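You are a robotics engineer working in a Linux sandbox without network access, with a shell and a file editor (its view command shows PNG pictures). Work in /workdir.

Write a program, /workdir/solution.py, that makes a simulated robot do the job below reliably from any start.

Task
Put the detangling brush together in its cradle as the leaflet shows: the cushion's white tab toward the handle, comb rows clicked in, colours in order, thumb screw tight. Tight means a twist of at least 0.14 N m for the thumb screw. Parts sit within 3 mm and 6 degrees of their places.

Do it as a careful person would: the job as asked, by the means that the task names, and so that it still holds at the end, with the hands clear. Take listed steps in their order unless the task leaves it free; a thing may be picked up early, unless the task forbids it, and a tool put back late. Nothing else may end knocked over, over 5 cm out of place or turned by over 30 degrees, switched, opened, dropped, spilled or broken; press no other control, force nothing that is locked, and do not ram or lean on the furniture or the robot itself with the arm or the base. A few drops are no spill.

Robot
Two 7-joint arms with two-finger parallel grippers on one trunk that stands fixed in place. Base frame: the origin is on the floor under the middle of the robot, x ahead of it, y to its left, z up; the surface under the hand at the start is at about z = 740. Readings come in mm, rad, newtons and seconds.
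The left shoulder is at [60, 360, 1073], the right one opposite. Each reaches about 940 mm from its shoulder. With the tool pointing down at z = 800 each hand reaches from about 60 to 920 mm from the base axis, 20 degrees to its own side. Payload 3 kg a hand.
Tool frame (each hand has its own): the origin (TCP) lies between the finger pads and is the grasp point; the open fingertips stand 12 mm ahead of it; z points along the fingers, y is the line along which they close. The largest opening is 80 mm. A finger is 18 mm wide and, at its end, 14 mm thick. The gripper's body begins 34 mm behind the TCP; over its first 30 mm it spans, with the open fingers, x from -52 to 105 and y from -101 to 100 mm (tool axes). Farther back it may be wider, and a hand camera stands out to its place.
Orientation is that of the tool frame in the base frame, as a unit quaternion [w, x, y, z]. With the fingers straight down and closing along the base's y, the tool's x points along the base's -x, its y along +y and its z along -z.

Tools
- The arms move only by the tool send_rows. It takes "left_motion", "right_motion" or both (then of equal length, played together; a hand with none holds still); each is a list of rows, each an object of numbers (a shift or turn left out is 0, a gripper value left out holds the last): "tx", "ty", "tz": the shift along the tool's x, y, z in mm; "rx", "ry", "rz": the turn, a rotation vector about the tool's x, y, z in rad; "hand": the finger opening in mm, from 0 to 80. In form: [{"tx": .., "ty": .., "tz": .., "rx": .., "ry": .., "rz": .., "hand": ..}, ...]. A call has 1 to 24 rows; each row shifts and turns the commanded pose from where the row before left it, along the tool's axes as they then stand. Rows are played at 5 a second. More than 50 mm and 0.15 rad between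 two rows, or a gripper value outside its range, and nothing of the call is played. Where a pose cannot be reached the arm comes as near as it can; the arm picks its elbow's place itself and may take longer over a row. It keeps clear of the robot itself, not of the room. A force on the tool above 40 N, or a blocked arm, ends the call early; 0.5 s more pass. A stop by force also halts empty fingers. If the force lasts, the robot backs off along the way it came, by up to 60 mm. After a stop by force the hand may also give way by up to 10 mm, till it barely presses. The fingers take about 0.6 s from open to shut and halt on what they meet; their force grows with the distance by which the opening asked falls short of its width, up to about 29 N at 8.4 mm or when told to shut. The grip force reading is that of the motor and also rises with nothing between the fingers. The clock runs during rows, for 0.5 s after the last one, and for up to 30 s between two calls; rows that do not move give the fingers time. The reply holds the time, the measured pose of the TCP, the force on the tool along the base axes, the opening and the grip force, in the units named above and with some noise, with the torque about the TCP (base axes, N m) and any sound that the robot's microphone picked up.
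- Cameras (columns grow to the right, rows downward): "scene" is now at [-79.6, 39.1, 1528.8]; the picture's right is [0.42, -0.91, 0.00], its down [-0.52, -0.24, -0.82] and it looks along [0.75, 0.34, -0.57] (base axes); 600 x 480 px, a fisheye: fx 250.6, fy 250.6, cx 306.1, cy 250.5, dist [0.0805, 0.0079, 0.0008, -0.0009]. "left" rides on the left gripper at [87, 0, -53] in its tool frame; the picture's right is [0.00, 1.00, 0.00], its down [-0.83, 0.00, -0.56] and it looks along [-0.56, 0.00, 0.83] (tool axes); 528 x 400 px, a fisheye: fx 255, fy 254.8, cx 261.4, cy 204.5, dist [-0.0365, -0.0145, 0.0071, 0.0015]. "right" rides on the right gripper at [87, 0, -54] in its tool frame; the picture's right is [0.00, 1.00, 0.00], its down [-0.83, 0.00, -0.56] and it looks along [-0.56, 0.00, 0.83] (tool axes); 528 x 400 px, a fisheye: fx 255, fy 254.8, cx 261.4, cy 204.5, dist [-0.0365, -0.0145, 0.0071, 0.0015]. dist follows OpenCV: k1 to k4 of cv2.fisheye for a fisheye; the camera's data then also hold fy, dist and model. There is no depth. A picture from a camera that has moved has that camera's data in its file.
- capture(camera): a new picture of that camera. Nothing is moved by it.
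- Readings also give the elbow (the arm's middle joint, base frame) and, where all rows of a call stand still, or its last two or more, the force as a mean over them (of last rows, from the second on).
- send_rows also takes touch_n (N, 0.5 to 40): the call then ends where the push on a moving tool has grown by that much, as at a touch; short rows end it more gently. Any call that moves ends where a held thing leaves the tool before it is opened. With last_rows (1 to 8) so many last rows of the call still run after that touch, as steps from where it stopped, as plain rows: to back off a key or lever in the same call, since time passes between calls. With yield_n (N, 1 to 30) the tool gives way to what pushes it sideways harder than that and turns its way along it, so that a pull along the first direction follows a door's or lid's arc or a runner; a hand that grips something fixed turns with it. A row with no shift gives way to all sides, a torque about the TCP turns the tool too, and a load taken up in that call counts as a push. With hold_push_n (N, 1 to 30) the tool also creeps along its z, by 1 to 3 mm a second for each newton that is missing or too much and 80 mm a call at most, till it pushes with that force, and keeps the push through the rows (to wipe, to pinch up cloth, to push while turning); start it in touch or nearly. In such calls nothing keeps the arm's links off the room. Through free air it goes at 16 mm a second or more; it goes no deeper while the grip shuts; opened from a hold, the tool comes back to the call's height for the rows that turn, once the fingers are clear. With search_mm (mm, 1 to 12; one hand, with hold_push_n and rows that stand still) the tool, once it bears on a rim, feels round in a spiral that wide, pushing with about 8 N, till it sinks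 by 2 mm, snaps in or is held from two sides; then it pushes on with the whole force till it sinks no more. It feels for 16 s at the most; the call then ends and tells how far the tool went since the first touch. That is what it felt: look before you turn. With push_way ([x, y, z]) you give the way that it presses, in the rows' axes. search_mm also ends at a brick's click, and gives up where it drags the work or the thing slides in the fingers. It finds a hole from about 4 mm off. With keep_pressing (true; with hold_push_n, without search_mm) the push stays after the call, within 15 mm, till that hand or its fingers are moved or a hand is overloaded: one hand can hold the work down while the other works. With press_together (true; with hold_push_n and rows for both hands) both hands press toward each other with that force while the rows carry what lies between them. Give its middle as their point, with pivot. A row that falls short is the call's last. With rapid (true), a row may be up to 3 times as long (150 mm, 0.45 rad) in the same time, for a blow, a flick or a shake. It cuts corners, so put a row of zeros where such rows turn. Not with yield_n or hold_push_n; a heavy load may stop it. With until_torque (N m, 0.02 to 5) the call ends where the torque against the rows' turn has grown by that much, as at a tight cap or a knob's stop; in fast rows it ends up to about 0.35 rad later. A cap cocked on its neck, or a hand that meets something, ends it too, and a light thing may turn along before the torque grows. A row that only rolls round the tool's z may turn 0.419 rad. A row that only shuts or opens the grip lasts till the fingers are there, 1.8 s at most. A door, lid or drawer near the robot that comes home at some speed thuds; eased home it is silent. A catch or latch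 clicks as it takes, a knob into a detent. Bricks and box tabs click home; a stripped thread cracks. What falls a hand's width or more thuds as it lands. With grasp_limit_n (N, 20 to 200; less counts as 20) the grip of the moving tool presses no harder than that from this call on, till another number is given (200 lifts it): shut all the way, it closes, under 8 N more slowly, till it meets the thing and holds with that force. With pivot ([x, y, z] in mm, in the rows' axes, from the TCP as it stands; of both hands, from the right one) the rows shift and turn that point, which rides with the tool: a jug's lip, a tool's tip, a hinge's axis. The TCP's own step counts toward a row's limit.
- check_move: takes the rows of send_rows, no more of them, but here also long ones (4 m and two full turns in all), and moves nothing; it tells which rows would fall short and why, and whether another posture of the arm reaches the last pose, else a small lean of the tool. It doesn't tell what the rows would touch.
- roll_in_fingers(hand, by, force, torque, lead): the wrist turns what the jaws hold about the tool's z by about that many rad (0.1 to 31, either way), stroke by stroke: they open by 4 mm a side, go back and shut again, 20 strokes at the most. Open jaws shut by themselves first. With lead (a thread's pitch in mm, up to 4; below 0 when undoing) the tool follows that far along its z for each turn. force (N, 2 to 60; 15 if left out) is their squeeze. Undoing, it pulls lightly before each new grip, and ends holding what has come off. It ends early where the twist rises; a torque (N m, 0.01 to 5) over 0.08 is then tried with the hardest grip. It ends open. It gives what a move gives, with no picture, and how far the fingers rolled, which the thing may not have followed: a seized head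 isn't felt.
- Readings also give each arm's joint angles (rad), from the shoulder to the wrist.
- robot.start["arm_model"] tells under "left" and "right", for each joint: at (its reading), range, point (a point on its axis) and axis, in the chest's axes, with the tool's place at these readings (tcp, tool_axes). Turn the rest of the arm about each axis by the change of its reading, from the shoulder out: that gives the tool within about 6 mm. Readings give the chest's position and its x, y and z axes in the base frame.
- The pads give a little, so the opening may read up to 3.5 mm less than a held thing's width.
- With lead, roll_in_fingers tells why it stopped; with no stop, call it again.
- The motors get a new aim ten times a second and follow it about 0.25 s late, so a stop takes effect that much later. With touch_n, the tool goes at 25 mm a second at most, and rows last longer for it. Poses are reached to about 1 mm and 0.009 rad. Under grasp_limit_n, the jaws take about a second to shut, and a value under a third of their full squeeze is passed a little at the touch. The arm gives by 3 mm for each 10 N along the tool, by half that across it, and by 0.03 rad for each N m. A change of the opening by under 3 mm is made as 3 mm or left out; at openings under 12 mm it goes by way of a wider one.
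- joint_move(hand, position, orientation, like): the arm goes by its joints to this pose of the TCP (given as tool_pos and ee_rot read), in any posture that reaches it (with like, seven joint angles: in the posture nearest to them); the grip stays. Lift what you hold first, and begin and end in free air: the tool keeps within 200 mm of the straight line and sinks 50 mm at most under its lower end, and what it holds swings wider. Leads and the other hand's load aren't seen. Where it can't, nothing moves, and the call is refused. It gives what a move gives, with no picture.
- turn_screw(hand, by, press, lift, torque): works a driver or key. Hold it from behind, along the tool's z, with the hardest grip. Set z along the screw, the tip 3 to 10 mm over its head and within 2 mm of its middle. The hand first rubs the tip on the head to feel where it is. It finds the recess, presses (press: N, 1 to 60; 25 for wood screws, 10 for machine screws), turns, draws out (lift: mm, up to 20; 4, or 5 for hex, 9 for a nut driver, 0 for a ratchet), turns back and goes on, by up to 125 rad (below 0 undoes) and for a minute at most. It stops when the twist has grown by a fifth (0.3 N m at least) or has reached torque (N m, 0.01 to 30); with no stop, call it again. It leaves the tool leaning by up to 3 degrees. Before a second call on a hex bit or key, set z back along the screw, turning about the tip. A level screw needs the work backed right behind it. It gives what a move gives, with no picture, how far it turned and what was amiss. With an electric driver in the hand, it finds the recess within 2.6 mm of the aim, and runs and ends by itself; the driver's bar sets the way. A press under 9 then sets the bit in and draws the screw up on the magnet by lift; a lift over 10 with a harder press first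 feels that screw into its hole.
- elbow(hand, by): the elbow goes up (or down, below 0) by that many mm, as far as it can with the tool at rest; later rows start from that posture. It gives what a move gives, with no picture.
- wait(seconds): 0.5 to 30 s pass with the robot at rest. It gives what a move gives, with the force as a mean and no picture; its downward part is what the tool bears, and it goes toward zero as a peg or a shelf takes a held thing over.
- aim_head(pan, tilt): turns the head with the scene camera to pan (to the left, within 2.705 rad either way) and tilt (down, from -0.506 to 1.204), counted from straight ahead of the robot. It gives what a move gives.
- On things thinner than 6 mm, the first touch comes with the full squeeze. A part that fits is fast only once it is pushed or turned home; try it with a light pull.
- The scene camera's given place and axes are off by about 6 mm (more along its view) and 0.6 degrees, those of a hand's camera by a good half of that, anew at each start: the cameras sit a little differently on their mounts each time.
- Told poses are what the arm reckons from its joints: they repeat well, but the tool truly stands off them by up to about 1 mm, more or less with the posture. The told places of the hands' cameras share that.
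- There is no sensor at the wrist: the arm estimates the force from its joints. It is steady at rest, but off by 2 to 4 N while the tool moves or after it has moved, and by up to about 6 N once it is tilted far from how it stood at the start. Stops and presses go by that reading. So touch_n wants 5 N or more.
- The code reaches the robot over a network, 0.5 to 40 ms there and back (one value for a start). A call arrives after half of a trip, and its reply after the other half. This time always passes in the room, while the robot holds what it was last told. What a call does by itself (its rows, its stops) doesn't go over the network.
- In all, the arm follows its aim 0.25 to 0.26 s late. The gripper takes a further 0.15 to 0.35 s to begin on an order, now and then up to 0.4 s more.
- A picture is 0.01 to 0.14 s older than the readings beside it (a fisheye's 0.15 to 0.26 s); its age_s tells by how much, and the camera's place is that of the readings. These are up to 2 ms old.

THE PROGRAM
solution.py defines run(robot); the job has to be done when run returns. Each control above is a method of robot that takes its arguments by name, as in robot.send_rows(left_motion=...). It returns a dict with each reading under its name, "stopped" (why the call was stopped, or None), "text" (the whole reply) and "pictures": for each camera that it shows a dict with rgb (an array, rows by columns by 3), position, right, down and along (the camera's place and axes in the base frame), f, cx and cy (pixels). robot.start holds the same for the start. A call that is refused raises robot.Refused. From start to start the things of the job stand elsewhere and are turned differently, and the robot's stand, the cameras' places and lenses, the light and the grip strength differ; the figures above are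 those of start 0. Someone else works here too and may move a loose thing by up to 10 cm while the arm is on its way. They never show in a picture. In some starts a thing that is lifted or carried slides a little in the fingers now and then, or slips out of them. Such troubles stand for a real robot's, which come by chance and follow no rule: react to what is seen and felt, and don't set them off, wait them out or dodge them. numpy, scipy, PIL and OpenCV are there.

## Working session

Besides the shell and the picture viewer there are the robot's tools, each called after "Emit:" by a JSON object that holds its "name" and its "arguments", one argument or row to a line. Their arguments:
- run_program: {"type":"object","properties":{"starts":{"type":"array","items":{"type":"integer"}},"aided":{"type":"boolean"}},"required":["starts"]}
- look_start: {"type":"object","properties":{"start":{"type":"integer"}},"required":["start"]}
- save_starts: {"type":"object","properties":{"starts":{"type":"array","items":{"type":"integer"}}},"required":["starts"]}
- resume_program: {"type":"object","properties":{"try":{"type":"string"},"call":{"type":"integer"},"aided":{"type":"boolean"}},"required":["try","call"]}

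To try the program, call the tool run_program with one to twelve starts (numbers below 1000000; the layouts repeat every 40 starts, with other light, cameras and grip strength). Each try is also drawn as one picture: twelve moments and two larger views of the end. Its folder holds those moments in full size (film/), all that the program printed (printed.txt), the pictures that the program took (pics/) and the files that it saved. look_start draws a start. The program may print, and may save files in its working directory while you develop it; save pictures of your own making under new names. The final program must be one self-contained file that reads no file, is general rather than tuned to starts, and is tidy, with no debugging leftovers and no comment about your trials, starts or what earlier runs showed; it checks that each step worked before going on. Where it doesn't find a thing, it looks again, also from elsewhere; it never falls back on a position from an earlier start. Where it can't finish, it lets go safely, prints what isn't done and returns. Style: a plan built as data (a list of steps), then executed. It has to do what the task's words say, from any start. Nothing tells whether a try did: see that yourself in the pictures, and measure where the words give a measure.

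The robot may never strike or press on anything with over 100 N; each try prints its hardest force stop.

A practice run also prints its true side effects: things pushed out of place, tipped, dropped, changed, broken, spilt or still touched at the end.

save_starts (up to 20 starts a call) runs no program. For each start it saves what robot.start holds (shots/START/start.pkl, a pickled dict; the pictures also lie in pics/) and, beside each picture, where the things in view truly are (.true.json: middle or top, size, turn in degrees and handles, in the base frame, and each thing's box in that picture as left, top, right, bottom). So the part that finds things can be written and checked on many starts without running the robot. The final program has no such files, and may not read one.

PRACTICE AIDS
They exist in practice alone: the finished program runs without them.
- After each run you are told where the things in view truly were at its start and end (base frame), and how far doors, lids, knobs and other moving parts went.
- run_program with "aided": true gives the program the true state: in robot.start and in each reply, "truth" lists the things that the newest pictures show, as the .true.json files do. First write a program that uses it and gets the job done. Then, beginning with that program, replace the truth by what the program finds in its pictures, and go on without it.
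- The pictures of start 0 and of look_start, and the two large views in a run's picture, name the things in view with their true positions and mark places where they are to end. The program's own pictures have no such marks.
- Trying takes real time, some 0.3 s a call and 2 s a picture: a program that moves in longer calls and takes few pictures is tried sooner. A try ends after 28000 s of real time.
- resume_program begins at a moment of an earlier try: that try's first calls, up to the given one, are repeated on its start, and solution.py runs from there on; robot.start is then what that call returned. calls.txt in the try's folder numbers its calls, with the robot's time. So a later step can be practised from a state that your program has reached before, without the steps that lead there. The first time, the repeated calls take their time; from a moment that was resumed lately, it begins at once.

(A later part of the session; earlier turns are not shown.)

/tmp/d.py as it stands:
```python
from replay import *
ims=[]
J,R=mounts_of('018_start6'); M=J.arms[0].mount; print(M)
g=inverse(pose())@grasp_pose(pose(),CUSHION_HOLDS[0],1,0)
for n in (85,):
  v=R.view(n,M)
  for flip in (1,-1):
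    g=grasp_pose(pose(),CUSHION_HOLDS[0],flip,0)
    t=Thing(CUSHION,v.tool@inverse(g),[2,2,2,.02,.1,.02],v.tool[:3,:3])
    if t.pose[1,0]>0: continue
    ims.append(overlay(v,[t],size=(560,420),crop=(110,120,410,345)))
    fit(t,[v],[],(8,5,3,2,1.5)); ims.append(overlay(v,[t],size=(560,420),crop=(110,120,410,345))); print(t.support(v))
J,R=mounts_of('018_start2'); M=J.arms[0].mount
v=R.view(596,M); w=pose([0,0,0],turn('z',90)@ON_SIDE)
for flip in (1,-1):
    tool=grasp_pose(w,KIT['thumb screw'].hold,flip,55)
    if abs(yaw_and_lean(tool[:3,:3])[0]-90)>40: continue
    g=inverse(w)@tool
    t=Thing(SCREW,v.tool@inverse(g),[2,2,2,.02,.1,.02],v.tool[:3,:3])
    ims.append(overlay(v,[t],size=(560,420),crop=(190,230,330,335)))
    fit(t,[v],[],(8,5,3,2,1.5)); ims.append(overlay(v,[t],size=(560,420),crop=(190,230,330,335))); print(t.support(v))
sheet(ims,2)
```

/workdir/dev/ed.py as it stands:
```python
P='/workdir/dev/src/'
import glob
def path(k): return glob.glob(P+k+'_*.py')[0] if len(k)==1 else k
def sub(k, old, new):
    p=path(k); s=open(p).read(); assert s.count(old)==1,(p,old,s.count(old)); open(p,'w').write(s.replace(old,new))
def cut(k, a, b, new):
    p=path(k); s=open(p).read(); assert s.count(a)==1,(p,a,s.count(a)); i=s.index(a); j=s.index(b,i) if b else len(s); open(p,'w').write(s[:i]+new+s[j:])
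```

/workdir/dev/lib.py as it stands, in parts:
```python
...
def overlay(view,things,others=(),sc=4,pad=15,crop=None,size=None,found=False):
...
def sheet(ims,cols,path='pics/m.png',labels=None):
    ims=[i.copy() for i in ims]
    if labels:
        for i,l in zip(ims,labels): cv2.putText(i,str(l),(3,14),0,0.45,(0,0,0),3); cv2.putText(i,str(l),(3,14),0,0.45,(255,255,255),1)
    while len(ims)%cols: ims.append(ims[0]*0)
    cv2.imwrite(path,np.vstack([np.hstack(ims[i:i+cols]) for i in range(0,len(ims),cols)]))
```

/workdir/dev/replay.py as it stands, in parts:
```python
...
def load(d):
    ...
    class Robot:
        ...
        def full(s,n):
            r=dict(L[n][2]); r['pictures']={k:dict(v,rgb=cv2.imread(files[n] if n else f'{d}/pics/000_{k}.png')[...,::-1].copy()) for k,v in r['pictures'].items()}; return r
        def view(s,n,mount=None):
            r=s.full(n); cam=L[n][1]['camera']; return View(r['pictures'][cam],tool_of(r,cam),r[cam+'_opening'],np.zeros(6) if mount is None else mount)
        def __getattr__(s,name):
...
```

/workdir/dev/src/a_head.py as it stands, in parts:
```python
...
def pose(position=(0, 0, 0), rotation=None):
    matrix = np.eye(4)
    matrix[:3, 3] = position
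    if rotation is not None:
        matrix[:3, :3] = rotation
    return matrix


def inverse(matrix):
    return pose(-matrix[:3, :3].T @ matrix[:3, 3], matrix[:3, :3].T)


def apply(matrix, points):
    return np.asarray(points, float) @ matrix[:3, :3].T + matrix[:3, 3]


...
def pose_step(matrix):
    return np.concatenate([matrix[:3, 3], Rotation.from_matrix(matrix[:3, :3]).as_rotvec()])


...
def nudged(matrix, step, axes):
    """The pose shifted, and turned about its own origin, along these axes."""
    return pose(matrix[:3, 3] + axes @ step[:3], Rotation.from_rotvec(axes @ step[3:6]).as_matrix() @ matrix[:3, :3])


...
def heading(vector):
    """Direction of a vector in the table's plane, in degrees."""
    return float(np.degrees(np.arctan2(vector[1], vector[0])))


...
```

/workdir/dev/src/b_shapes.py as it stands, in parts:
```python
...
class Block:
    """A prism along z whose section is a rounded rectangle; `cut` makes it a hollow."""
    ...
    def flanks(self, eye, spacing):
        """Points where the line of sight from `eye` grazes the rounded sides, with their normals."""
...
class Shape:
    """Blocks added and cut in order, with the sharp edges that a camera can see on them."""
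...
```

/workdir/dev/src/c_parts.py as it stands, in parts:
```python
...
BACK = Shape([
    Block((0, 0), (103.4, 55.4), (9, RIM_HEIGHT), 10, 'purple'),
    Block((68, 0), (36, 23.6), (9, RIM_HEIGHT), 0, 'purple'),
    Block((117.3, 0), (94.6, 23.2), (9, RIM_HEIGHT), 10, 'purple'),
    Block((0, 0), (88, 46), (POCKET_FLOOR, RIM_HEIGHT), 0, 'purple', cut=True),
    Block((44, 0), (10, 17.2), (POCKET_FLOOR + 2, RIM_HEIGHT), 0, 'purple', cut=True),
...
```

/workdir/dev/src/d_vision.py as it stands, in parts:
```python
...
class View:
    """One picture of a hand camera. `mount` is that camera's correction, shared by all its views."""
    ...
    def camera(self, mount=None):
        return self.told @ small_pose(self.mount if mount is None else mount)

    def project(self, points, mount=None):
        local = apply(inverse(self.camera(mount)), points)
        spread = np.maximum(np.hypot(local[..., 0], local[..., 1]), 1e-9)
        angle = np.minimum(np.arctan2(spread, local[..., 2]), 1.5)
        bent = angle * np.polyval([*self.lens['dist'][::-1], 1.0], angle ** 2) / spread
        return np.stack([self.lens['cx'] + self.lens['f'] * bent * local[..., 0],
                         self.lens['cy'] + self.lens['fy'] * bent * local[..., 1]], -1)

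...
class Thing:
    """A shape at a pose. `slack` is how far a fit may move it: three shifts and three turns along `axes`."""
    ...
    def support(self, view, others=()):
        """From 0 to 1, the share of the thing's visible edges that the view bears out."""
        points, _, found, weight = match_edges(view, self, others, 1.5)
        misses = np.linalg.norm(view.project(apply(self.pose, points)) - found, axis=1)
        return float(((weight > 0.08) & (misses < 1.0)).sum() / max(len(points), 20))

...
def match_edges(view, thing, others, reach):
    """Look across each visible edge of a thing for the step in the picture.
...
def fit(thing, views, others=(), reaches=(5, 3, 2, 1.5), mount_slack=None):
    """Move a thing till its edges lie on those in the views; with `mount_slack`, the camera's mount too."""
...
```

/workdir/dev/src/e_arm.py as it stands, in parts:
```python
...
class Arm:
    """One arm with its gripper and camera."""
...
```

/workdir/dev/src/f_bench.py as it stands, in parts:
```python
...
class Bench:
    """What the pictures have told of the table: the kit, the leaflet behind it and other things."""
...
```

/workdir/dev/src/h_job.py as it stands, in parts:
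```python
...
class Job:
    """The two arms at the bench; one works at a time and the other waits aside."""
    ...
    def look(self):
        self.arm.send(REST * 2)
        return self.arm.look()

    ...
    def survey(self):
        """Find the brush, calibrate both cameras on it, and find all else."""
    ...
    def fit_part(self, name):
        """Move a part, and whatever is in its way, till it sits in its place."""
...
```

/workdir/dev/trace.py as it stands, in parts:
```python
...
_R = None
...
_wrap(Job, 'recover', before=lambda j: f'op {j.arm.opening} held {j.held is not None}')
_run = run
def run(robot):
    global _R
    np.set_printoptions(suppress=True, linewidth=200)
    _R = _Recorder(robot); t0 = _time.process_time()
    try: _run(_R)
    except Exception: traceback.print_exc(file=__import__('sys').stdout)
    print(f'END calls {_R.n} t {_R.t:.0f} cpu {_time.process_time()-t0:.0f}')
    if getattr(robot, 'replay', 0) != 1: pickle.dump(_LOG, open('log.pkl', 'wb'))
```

View /workdir/pics/m.png

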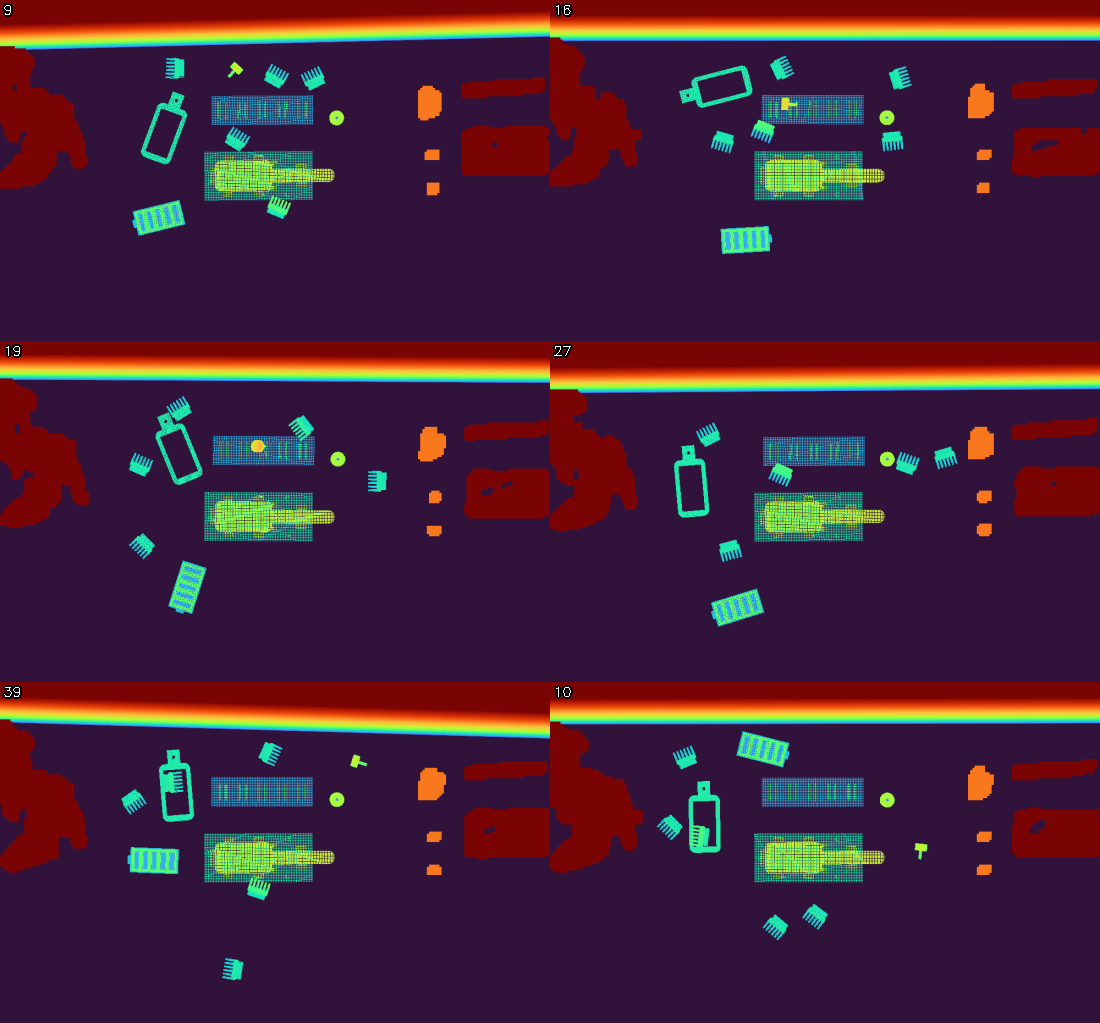

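```bash
cd /workdir; ./py - <<'E'
from ed import *
sub('dev/replay.py',"r=s.full(n); cam=L[n][1]['camera'];","r=s.full(n); cam=L[n][1]['camera']; r={**next(l[2] for l in L[n::-1] if cam+'_ee_rot' in l[2]),**r};")
E
./py /tmp/d.py 2>&1 | tail
```

```text
[ 2.17940086  1.61313496 -4.68959516 -0.00972748  0.00560665 -0.00572034]
0.7989130434782609
0.12903225806451613
```

View /workdir/pics/m.png

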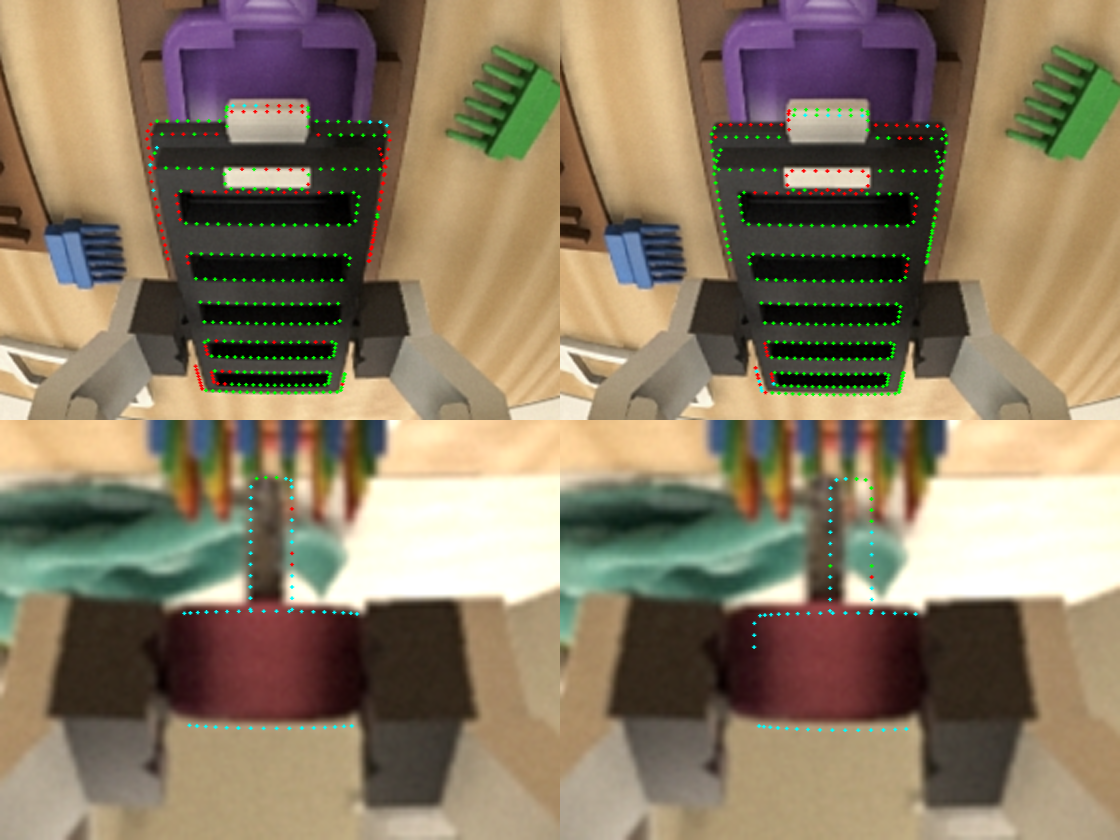

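```bash
cd /workdir; cat > /tmp/d.py <<'E'
from replay import *
for d in ('018_start2','018_start4'):
    R=load(d); out=[]
    for n,l in enumerate(R.log):
        if l[0]=='capture' and l[1]['camera']=='right':
            v=R.view(n); raw=v.lens['rgb'].astype(float); g=v.rgb.sum((0,1))/raw.sum((0,1)); out.append((n,np.degrees(np.arccos(-v.told[2,2])),*g))
    out=np.array(out); a=out[out[:,1]<50]; print(d,'down',np.percentile(a[:,2:],[0,10,50,90,100],axis=0).round(2).tolist(),'level',out[out[:,1]>=50].round(2).tolist())
ims=[]
for d,n in (('018_start6',89),('018_start4',None)):
    R=load(d)
    if n is None: n=[i for i,l in enumerate(R.log) if l[0]=='capture' and i>78][1]
    v=R.view(n); im=np.clip((v.rgb[150:345,170:350,::-1]/255)**0.6*255,0,255).astype(np.uint8); ims.append(cv2.resize(im,None,fx=3.4,fy=3.4,interpolation=cv2.INTER_CUBIC))
sheet(ims,2)
E
./py /tmp/d.py 2>&1 | tail; cat dev/geofit.py
```

```text
018_start2 down [[0.9, 0.91, 0.92], [0.95, 0.96, 0.97], [1.02, 1.03, 1.04], [1.1, 1.11, 1.13], [1.21, 1.25, 1.27]] level [[53.0, 52.46, 1.08, 1.08, 1.08], [596.0, 69.43, 1.14, 1.13, 1.12]]
018_start4 down [[0.84, 0.79, 0.7], [0.89, 0.84, 0.75], [0.94, 0.89, 0.8], [1.08, 1.02, 0.93], [1.23, 1.16, 1.06]] level [[53.0, 52.17, 1.09, 1.03, 0.93], [114.0, 52.15, 1.04, 0.98, 0.87], [544.0, 69.34, 1.24, 1.17, 1.08], [548.0, 68.89, 1.28, 1.22, 1.12], [555.0, 69.45, 1.24, 1.18, 1.09]]
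import sys; sys.path.insert(0,'dev')
from lib import *
from scipy.spatial import cKDTree
L=pickle.load(open('dev/geo0.pkl','rb'))
mount=np.zeros(6)
V=[view_of(e,mount) for e in L]
def back(p):
    return [Block((0,0),(p['L'],p['W']),(p['bot'],p['top']),p['r'],'purple'),
      Block((68,0),(36,p['nw']),(p['bot'],p['top']),0,'purple'),
      Block(((70+p['he'])/2,0),(p['he']-70,p['hw']),(p['bot'],p['top']),10,'purple'),
      Block((p['pc'],0),(p['pl'],p['pw']),(p['floor'],p['top']),0,'purple',True),
      Block((p['tc'],0),(10,p['tw']),(p['floor']+2,p['top']),0,'purple',True),
      Block((p['sx'],0),(p['sd'],p['sd']),(9,p['top']),p['sd']/2,'purple',True)]
pb=dict(L=103,W=56,top=22,bot=10,r=9,nw=24,he=164,hw=24,pc=0,pl=89,pw=46,floor=15,tc=44.5,tw=17,sx=66,sd=5.5)
def base(p): return [Block((0,0),(p['L'],p['W']),(0,p['h']),0,'brown')]
pc=dict(L=196,W=86,h=8)
def rack(p): return [Block((0,0),(p['L'],p['W']),(0,p['h']),0,'brown')]+[Block((i*p['pitch']+s*p['off'],0),(p['t'],p['wl']),(1,p['wh']),0,'brown') for i in range(-2,3) for s in(-1,1)]
pr=dict(L=182,W=52,h=4,pitch=35.5,off=6.2,t=4,wl=30,wh=12)
def holder(p): return [Block((0,0),(p['D'],p['D']),(0,p['h']),p['D']/2,'brown'),Block((0,0),(p['d'],p['d']),(1,p['h']),p['d']/2,'brown',True)]
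ph=dict(D=25,h=18,d=6)
def cushion(p): return [Block((0,0),(p['L'],p['W']),(0,p['h1']),0,'black'),Block((0,0),(p['L2'],p['W2']),(1,p['h2']),0,'black'),Block((p['tc'],0),(6,p['tw']),(p['t0'],p['t1']),0,'white')]+[Block((i*p['pitch'],0),(p['sw'],p['sl']),(3,p['h2']),0,'black',True) for i in range(-2,3)]
pcu=dict(L=87,W=45,h1=6,L2=83,W2=41,h2=12,tc=45,tw=15,t0=2,t1=6,pitch=16,sw=8,sl=33)
def frame(p): return [Block((0,0),(p['L'],p['W']),(0,p['h']),p['r'],'white'),Block((p['tc'],0),(30,p['tw']),(0,p['h']),0,'white'),Block((p['pc'],0),(p['pl'],p['pw']),(0,p['h']),0,'white',True),Block((p['sx'],0),(p['sd'],p['sd']),(0,p['h']),p['sd']/2,'white',True)]
pf=dict(L=103,W=56,h=8,r=9,tc=62,tw=22,pc=0,pl=85,pw=42,sx=66,sd=6)
def comb(tone):
    return lambda p:[Block((0,0),(p['fw'],p['fl']),(p['z0'],p['z1']+1),0,tone),Block((0,0),(p['sw'],p['sl']),(p['z1'],p['z2']),0,tone)]+[Block((0,(i-2.5)*p['pitch']),(p['td'],p['td']),(p['z2']-1,p['z3']),p['td']/2,tone,taper=p['tap']) for i in range(6)]
pco=dict(fw=7,fl=32,z0=-16.5,z1=-7.5,z2=-0.5,z3=16.5,sw=9,sl=36,pitch=6.0,td=3.4,tap=0.7)
def screw(p): return [Block((0,0),(p['D'],p['D']),(p['z1'],p['z2']),p['D']/2,'pink'),Block((0,0),(p['d'],p['d']),(p['z0'],p['z1']+1),p['d']/2,'steel')]
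ps=dict(D=21,z1=2,z2=14,z0=-13,d=5)
flat=[5,5,.001,1e-5,1e-5,.1]
def lying(c,yaw): return pose(c,turn('z',yaw)@turn('y',90))
def along(c,yaw,d): return pose(np.array(c)+turn('z',yaw)@[d,0,0],turn('z',yaw))
M={
'back':[back,pb,along([591,-88,740],-90,-56.5),flat,range(0,12)],
'base':[base,pc,along([591,-88,740],-90,-30),flat,[0,1,2,3,4,5,8,9,10,11,21,22]],
'rack':[rack,pr,pose([711,-66,740],turn('z',-90)),flat,[0,1,8,11,21,22,23,26]],
'holder':[holder,ph,pose([696,-201,740]),flat,[21,22,23,26,27,28,29]],
'cushion':[cushion,pcu,along([453,118,740],-83,-2),flat,[12,13,14,15]],
'frame':[frame,pf,along([675,88,740],-16,-12.5),flat,[17,18,19,20]],
'green':[comb('green'),pco,lying([755,-263,744.5],-103+180+13),[5,5,2,.1,.1,.3],[26,27,28,29]],
'blue':[comb('blue'),pco,lying([663,-33,744.5],119),[5,5,2,.1,.1,.3],[0,1,3,4,5,8,9,10,11,21,22]],
'screw':[screw,ps,lying([767,-190,751],9),[5,5,2,.1,.1,.3],[26,27,28,29]],
}
def joint(M,V,mount,reaches,free_mount=True,psig=1.0):
    dicts=[]; [dicts.append(m[1]) for m in M.values() if not any(m[1] is d for d in dicts)]
    idx={}; n=6
    for d in dicts:
        for k in d: idx[id(d),k]=n; n+=1
    pi={}
    for k in M: pi[k]=n; n+=6
    for reach in reaches:
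        A=np.eye(n)*1e-6; b=np.zeros(n)
        A[:6,:6]+=np.diag(np.array([5,5,5,.02,.02,.02] if free_mount else [1e-5]*6)**-2.)
        for i in idx.values(): A[i,i]+=psig**-2
        T={k:Thing(Shape(m[0](m[1])),m[2],m[3]) for k,m in M.items()}
        for k,(f,p,P,s,vs) in M.items():
            A[pi[k]:pi[k]+6,pi[k]:pi[k]+6]+=np.diag(np.array(s)**-2.)
            pert={q:Shape(f({**p,q:p[q]+1e-3})) for q in p}
            for vi in vs:
                v=V[vi]; pts,N,F,W=match_edges(v,T[k],[t for j,t in T.items() if j!=k],reach)
                if not len(pts): continue
                res=lambda pts,P=P,dm=0:((v.project(apply(P,pts),mount+dm)-F)*N).sum(1)
                r=res(pts); J=np.zeros((len(r),n)); pr=np.diag([.01]*3+[1e-4]*3)
                for j in range(6):
                    J[:,j]=(res(pts,dm=pr[j])-r)/pr[j,j]; J[:,pi[k]+j]=(res(pts,nudged(P,pr[j]))-r)/pr[j,j]
                eye=apply(inverse(P),v.camera()[:3,3])
                for q,S in pert.items():
                    c=np.vstack([S.points]+[bl.flanks(eye,2.0)[0] for bl in S.blocks if bl.radius and not bl.cut])
                    d,ii=cKDTree(c).query(pts); J[:,idx[id(p),q]]=np.where(d<.02,(res(c[ii])-r)/1e-3,0)
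                w=W/(1+(r/(.4*reach))**2)**2
                A+=J.T@(J*w[:,None]); b-=J.T@(r*w)
        x=np.linalg.solve(A,b); mount+=x[:6]
        for d in dicts:
            for k in d: d[k]+=x[idx[id(d),k]]
        for k in M: M[k][2]=nudged(M[k][2],x[pi[k]:pi[k]+6])
    for d in dicts: print({k:round(float(v),2) for k,v in d.items()})
    print('mount',mount.round(4))
if __name__=='__main__':
    T={k:Thing(Shape(f(p)),P,s) for k,(f,p,P,s,vs) in M.items()}
    fit([T['back'],T['base']],V[:12],mount_slack=[5,5,5,.01,.01,.01],reaches=(10,8,6,4,3,2))
    for k,(f,p,P,s,vs) in M.items():
        if k not in('back','base'): fit([T[k]],[V[i] for i in vs],reaches=(10,8,6,4,3,2))
        M[k][2]=T[k].pose
    joint(M,V,mount,(4,4,3,3,2,2,2,1.5,1.5,1.5))
    ims=[]
    for k,(f,p,P,s,vs) in M.items():
        t=Thing(Shape(f(p)),P,s); fit([t],[V[i] for i in vs],reaches=(1.5,))
        print(k,P[:3,3].round(2),round(heading(P[:3,1])-90,2),P[2,:3].round(3),round(t.support,2))
        if k not in('base',): ims+=[overlay(V[i],[t],size=(530,330)) for i in (list(vs)[1:3] if k in('back','cushion','screw') else [list(vs)[-1] if k!='blue' else 11])]
    sheet(ims,3)
```

View /workdir/pics/m.png

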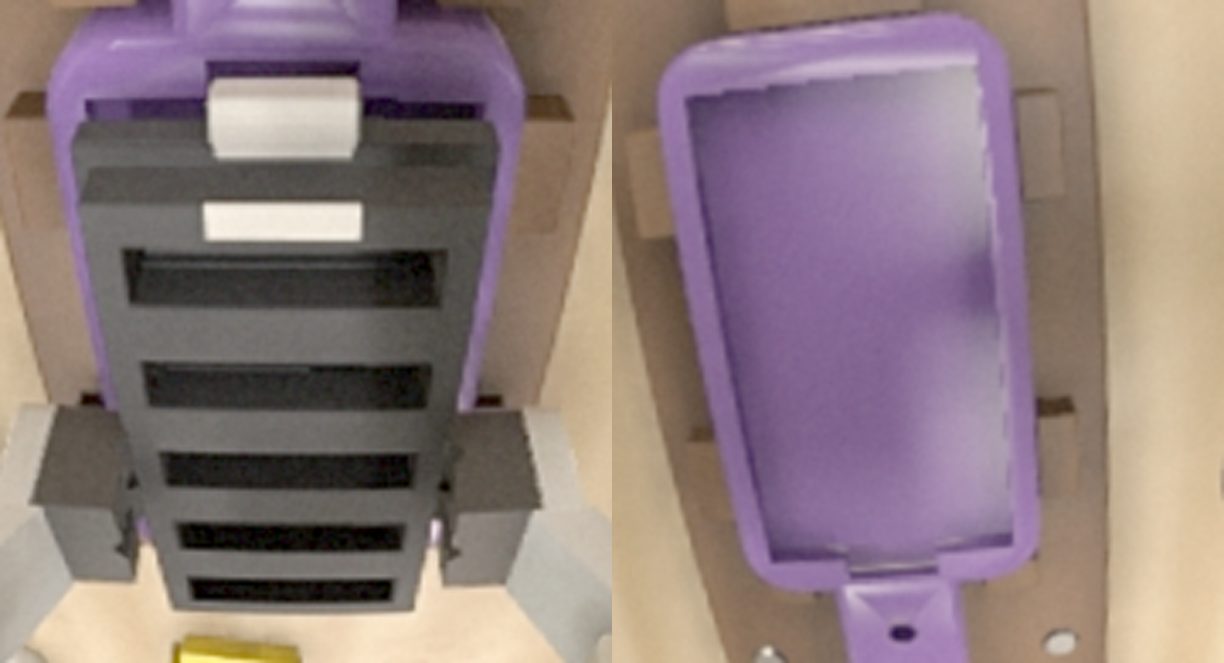

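```bash
cd /workdir; ./py - <<'E'
from ed import *
T='dev/trace.py'
sub(T,"_run = run\n",'''_STATE = {}
_look = Arm.look
def _look2(a):
    v = _look(a); j = _JOB[0]; b = j.bench
    _STATE[_R.n] = dict(mount=a.mount.copy(), poses={k: p.pose for k, p in b.parts.items()}, fitted=[k for k, p in b.parts.items() if p.fitted],
        views={k: [getattr(w, 'n', 0) for w in p.views] for k, p in b.parts.items()}, held=j.held and (j.held.part.name, j.held.grasp, j.held.purpose), caller=traceback.extract_stack()[-3].name,
        table=b.table, leaflet=b.leaflet, clutter=b.clutter, large=b.large, wood=b.wood, truth=dict(_R.truth))
    v.n = _R.n
    return v
Arm.look = _look2
_JOB = [None]
_init = Job.__init__
def _init2(j, r): _init(j, r); _JOB[0] = j
Job.__init__ = _init2
_LINES = []
_print = print
def print(*a, **k): _LINES.append(' '.join(map(str, a)))
_run = run
''')
cut(T,"    except Exception: traceback",None,'''    except Exception: print('CRASH', traceback.format_exc())
    trouble = [l for l in _LINES if not l.startswith(('#', ' '))]
    print(f'END calls {_R.n} t {_R.t:.0f} cpu {_time.process_time()-t0:.0f}')
    _print('TIGHT' if any('-> tight' in l for l in _LINES) else 'FAILED', len(trouble), 'troubles')
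    if getattr(robot, 'replay', 0) != 1:
        pickle.dump(_LOG, open('log.pkl', 'wb')); pickle.dump(_STATE, open('state.pkl', 'wb')); open('trace.txt', 'w').write('\\n'.join(_LINES) + '\\n')
''')
E
cat >> dev/replay.py <<'E'
def states(d):
    R=load(d); return R,pickle.load(open(R.dir+'/state.pkl','rb'))
def bench_at(R,S,n):
    s=S[n]; B=Bench()
    for k,p in s['poses'].items():
        B.parts[k].pose=p; B.parts[k].fitted=k in s['fitted']; B.parts[k].views=[view_at(R,S,m,n) for m in s['views'][k] if m]
    for k in ('table','leaflet','clutter','large','wood'): setattr(B,k,s[k])
    return B
def view_at(R,S,n,now=None):
    cam=R.log[n][1]['camera']; last=max(m for m in S if R.log[m][1]['camera']==cam)
    v=R.view(n,S[last]['mount']); v.n=n; return v
E
cat > /tmp/d.py <<'E'
from replay import *
out=[]
for s in sys.argv[1:]:
    R=load('018_start'+s); J=Job(R); got=[]
    class Enough(BaseException): pass
    orig=Job.sight_seat; look=J.look
    def sight(j):
        g=j.held.grasp if not got else got[0][1]
        j.look=lambda: (got.append((look(),g)),got[-1][0])[1]
        r=orig(j); j.look=look
        if len(got)==2: raise Enough
        return r
    Job.sight_seat=sight
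    try: J.survey(); J.fit_part('cushion')
    except Enough: pass
    Job.sight_seat=orig
    out+=[(v.lens,v.tool,v.opening,v.mount,g) for v,g in got]
pickle.dump(out,open(f'/tmp/cush{sys.argv[1]}.pkl','wb'))
E
./py /tmp/d.py 0 1 2 & ./py /tmp/d.py 3 4 6; wait
cat > dev/dims.py <<'E'
from replay import *
from scipy.spatial import cKDTree
def dims(f,p,samples,reaches=(3,3,2,2,1.5,1.5),psig=1.0,spacing=2.0,fixed=()):
    """samples: [view,pose,slack,axes,others]"""
    keys=[k for k in p if k not in fixed]; K=len(keys)
    for reach in reaches:
        n=K+6*len(samples); A=np.zeros((n,n)); b=np.zeros(n); A[:K,:K]=np.eye(K)/psig**2
        S=Shape(f(p),spacing); pert={q:Shape(f({**p,q:p[q]+1e-3}),spacing) for q in keys}
        for i,(v,P,s,ax,others) in enumerate(samples):
            o=K+6*i; A[o:o+6,o:o+6]+=np.diag(np.array(s,float)**-2.)
            pts,N,F,W=match_edges(v,Thing(S,P),others,reach)
            if not len(pts): continue
            res=lambda pts,P=P:((v.project(apply(P,pts))-F)*N).sum(1)
            r=res(pts); J=np.zeros((len(r),n)); pr=np.diag([.01]*3+[1e-4]*3)
            for j in range(6): J[:,o+j]=(res(pts,nudged(P,pr[j],ax))-r)/pr[j,j]
            eye=apply(inverse(P),v.camera()[:3,3])
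            for k,q in enumerate(keys):
                c=np.vstack([pert[q].points]+[bl.flanks(eye,spacing)[0] for bl in pert[q].blocks if bl.radius and not bl.cut])
                d,ii=cKDTree(c).query(pts); J[:,k]=np.where(d<.02,(res(c[ii])-r)/1e-3,0)
            w=W/(1+(r/(.4*reach))**2)**2; A+=J.T@(J*w[:,None]); b-=J.T@(r*w)
        x=np.linalg.solve(A,b)
        for k,q in enumerate(keys): p[q]+=x[k]
        for i,s in enumerate(samples): s[1]=nudged(s[1],x[K+6*i:K+6*i+6],s[3])
    print({k:round(float(v),2) for k,v in p.items()}); return Shape(f(p),spacing)
E
cat > /tmp/d.py <<'E'
from dims import *
D=pickle.load(open('/tmp/cush0.pkl','rb'))+pickle.load(open('/tmp/cush3.pkl','rb'))
def f(p): return [Block((0,0),(p['L'],p['W']),(p['z0'],p['h1']),0,'black'),Block((0,0),(p['L2'],p['W2']),(1,p['h2']),0,'black'),Block((p['tc'],0),(6,p['tw']),(p['t0'],p['t1']),0,'white'),Block((p['mc'],0),(p['ml'],p['mw']),(10,p['h2']+.3),0,'white')]+[Block((i*16,0),(p['sw'],p['sl']),(3,p['h2']),0,'black',True) for i in range(-2,3)]
p=dict(L=86.8,W=44.8,z0=0,h1=4.8,L2=82,W2=41,h2=12,tc=45,tw=14.4,t0=2.5,t1=4.7,mc=39,ml=4.2,mw=14.4,sw=7.8,sl=32.8)
sm=[]
for lens,tool,op,M,g in D:
    v=View(lens,tool,op,M); sm.append([v,tool@inverse(g),[2,2,1e-3,1e-4,1e-4,.02],tool[:3,:3],[]])
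S=dims(f,p,sm,fixed=('h2',))
for (lens,tool,op,M,g),s in zip(D,sm):
    t=fit(Thing(S,s[1],[2,2,2,.02,.1,.02],s[3]),[s[0]],[],(3,2,1.5))
    print(pose_step(inverse(tool@inverse(g))@s[1])[:3].round(2),'free',(pose_step(inverse(tool@inverse(g))@t.pose)*[1,1,1,57,57,57]).round(2),round(t.support(s[0]),2))
sheet([overlay(s[0],[Thing(S,s[1])],size=(420,460)) for s in sm[::4]],3)
E
./py /tmp/d.py
```

```text
Traceback (most recent call last):
  File "/tmp/d.py", line 14, in <module>
    try: J.survey(); J.fit_part('cushion')
         ~~~~~~~~^^
  File "/workdir/dev/src/h_job.py", line 143, in survey
    self.calibrate(close[right], 3.0)
    ~~~~~~~~~~~~~~^^^^^^^^^^^^^^^^^^^
  File "/workdir/dev/src/h_job.py", line 115, in calibrate
    raise Stopped('the close views of the brush do not agree')
lib.Stopped: the close views of the brush do not agree
Traceback (most recent call last):
  File "/tmp/d.py", line 2, in <module>
    D=pickle.load(open('/tmp/cush0.pkl','rb'))+pickle.load(open('/tmp/cush3.pkl','rb'))
                                                           ~~~~^^^^^^^^^^^^^^^^^^^^^^^
FileNotFoundError: [Errno 2] No such file or directory: '/tmp/cush3.pkl'
```

```bash
cd /workdir; for s in 0 1 2 3 4; do echo "== $s"; grep -vE '^(#| )' runs/018_start$s/printed.txt | grep -vE "^(Trace|During|<run|$)" | cut -c1-150 | uniq -c | head -8; grep -c REPLAN runs/018_start$s/printed.txt; done; grep -B3 -A3 "hardest" runs/018_start2/printed.txt | head -8 | cut -c1-220; sed -i 's/^for s in sys.argv\[1:\]:/for s in sys.argv[1:]:/' /tmp/d.py; cat > /tmp/e.py <<'E'
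from replay import *
R=load('018_start3'); J=Job(R)
def cal(j,views,h):
    back = Thing(BACK, j.bench.back.pose, [5, 5, h, 0.003, 0.003, 0.05]); print(back.pose[:3,3],heading(back.pose[:3,0]))
    ims=[overlay(v,[back],size=(400,300)) for v in views[:3]]
    fit(back, views, reaches=(12, 8, 5, 3, 2, 1.5, 1.5), mount_slack=[4, 4, 4, 0.008, 0.008, 0.008])
    print(back.pose[:3,3],views[0].mount,[round(back.support(v),2) for v in views])
    sheet(ims+[overlay(v,[back],size=(400,300)) for v in views[:3]],3); sys.exit()
Job.calibrate=cal; J.survey()
E
./py /tmp/e.py; grep -A1 "survey ->" runs/018_start3/printed.txt | cut -c1-200
```

```text
== 0
      1 END calls 582 t 1137 cpu 85
1
== 1
      2 put the cushion in, tab toward the handle: the cushion does not sit in its place
      6 set the thumb screw in its hole: the thumb screw did not get to its place
      1 Not done: set the thumb screw in its hole; tighten the thumb screw
      1 END calls 841 t 1268 cpu 245
83
== 2
      3 put the cushion in, tab toward the handle: the cushion does not sit in its place
      1 set the thumb screw in its hole: the thumb screw is not in the fingers as it was taken
      1 AttributeError: 'NoneType' object has no attribute 'goal'
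      1 END calls 597 t 922 cpu 110
2
== 3
      2 put the cushion in, tab toward the handle: the cushion does not sit in its place
      1 lay the frame on: the frame did not go home
      1 set the thumb screw in its hole: there is no room to take the thumb screw
      1 END calls 743 t 1380 cpu 125
10
== 4
      1 find the parts: the close views of the brush do not agree
      1 set the thumb screw in its hole: the hand fell short of its pose
      1 END calls 619 t 1163 cpu 81
0
   #260 inspect -> orange row [ 710.2 -322.9  744.7] r0/0 ov 0.79 sup 0.81 nv1 err [1.2 1.1 0.7] ttilt 90
#260 t383 pick shift right w32.5 m5.0 lean 0 orange row [ 710.2 -322.9  744.7] r0/0 ov 0.79 sup 0.81 nv1 err [1.2 1.1 0.7] ttilt 90
   #268 pick -> op 32.3
      #273 send_rows {'touch_n': 6.0} [421.5, -160.9, 753.0] F [-0.7, 1.7, 0.9] op 32.3 ['stops so far: 1, the hardest at 40 N', 'stopped in row 11 (right hand): the force on the tool passed its limit at 40 N (the readin
#275 t413 pick tip right w36.5 m5.0 lean 51 orange row [ 422.1 -161.1  744.7] r0/0  err [ 0.1 -0.1  0.7] ttilt 90
   #284 pick -> op 36.2
#291 t437 pick fit right w36.5 m5.0 lean 0 orange row [ 422.1 -161.1  756.9] r1/0  err [ 1.1  0.9 -0.1] ttilt 0
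   #300 pick -> op 35.8
[637.85660025 -86.7896863  739.99993062] -90.36135993198873
[641.05234616 -80.83779976 739.40944107] [ 0.96555363  4.48526651  1.84983823 -0.00331191 -0.00342128  0.00266429] [0.9, 0.85, 0.98, 0.78, 0.8, 0.78]
   #63 survey -> table 740.30 back [641.1 -80.8 740.3] mounts [array([0.8, 5. , 1.1]), array([-0.4,  2.8,  2.5])]
     cushion [671.7  39.2 746.5] r0/0 ov 0.91 sup 0.88 nv3 err [0.7 0.2 0.5] ttilt 0
```

```bash
cd /workdir; ./py - <<'E'
import pickle
L=pickle.load(open('runs/018_start2/log.pkl','rb')); print(L[273][2]['stopped']); 
L=pickle.load(open('runs/018_start0/log.pkl','rb')); print([l[2]['stopped'] for l in L if 'search_mm' in l[1]])
L=pickle.load(open('runs/018_start4/log.pkl','rb'))
for n in range(503,506): print(n,L[n][0],L[n][2]['right_tool_pos'],L[n][2]['left_tool_pos'],[l[:300] for l in L[n][2]['text'].split('\n') if not l.startswith(('left_','right_','time_s','chest','head'))])
E
sed -i "s/018_start3/018_start4/" /tmp/e.py; ./py /tmp/e.py
```

```text
stopped in row 11 (right hand): the force on the tool passed its limit at 40 N (the readings are from after the stop); the commanded pose is now the measured one
[None]
503 send_rows [350.9, -450.7, 1049.2] [592.2, -34.3, 900.2] ["left joints allow a turn about the tool's z of: [3.316, -2.967]"]
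504 send_rows [350.7, -450.5, 1049.4] [349.2, 447.9, 1052.2] ["left joints allow a turn about the tool's z of: [4.363, -1.92]"]
505 send_rows [774.2, -47.8, 817.9] [349.0, 448.0, 1052.3] ["right joints allow a turn about the tool's z of: [2.443, -3.491]"]
[582.574231   -36.81903036 740.00000751] -90.39868718191298
[587.9263738  -36.29518668 735.6176446 ] [-1.10189515 -3.52268258 -0.15194401 -0.0042957  -0.0071138  -0.00291632] [0.68, 0.78, 0.27, 0.18, 0.1, 0.1]
```

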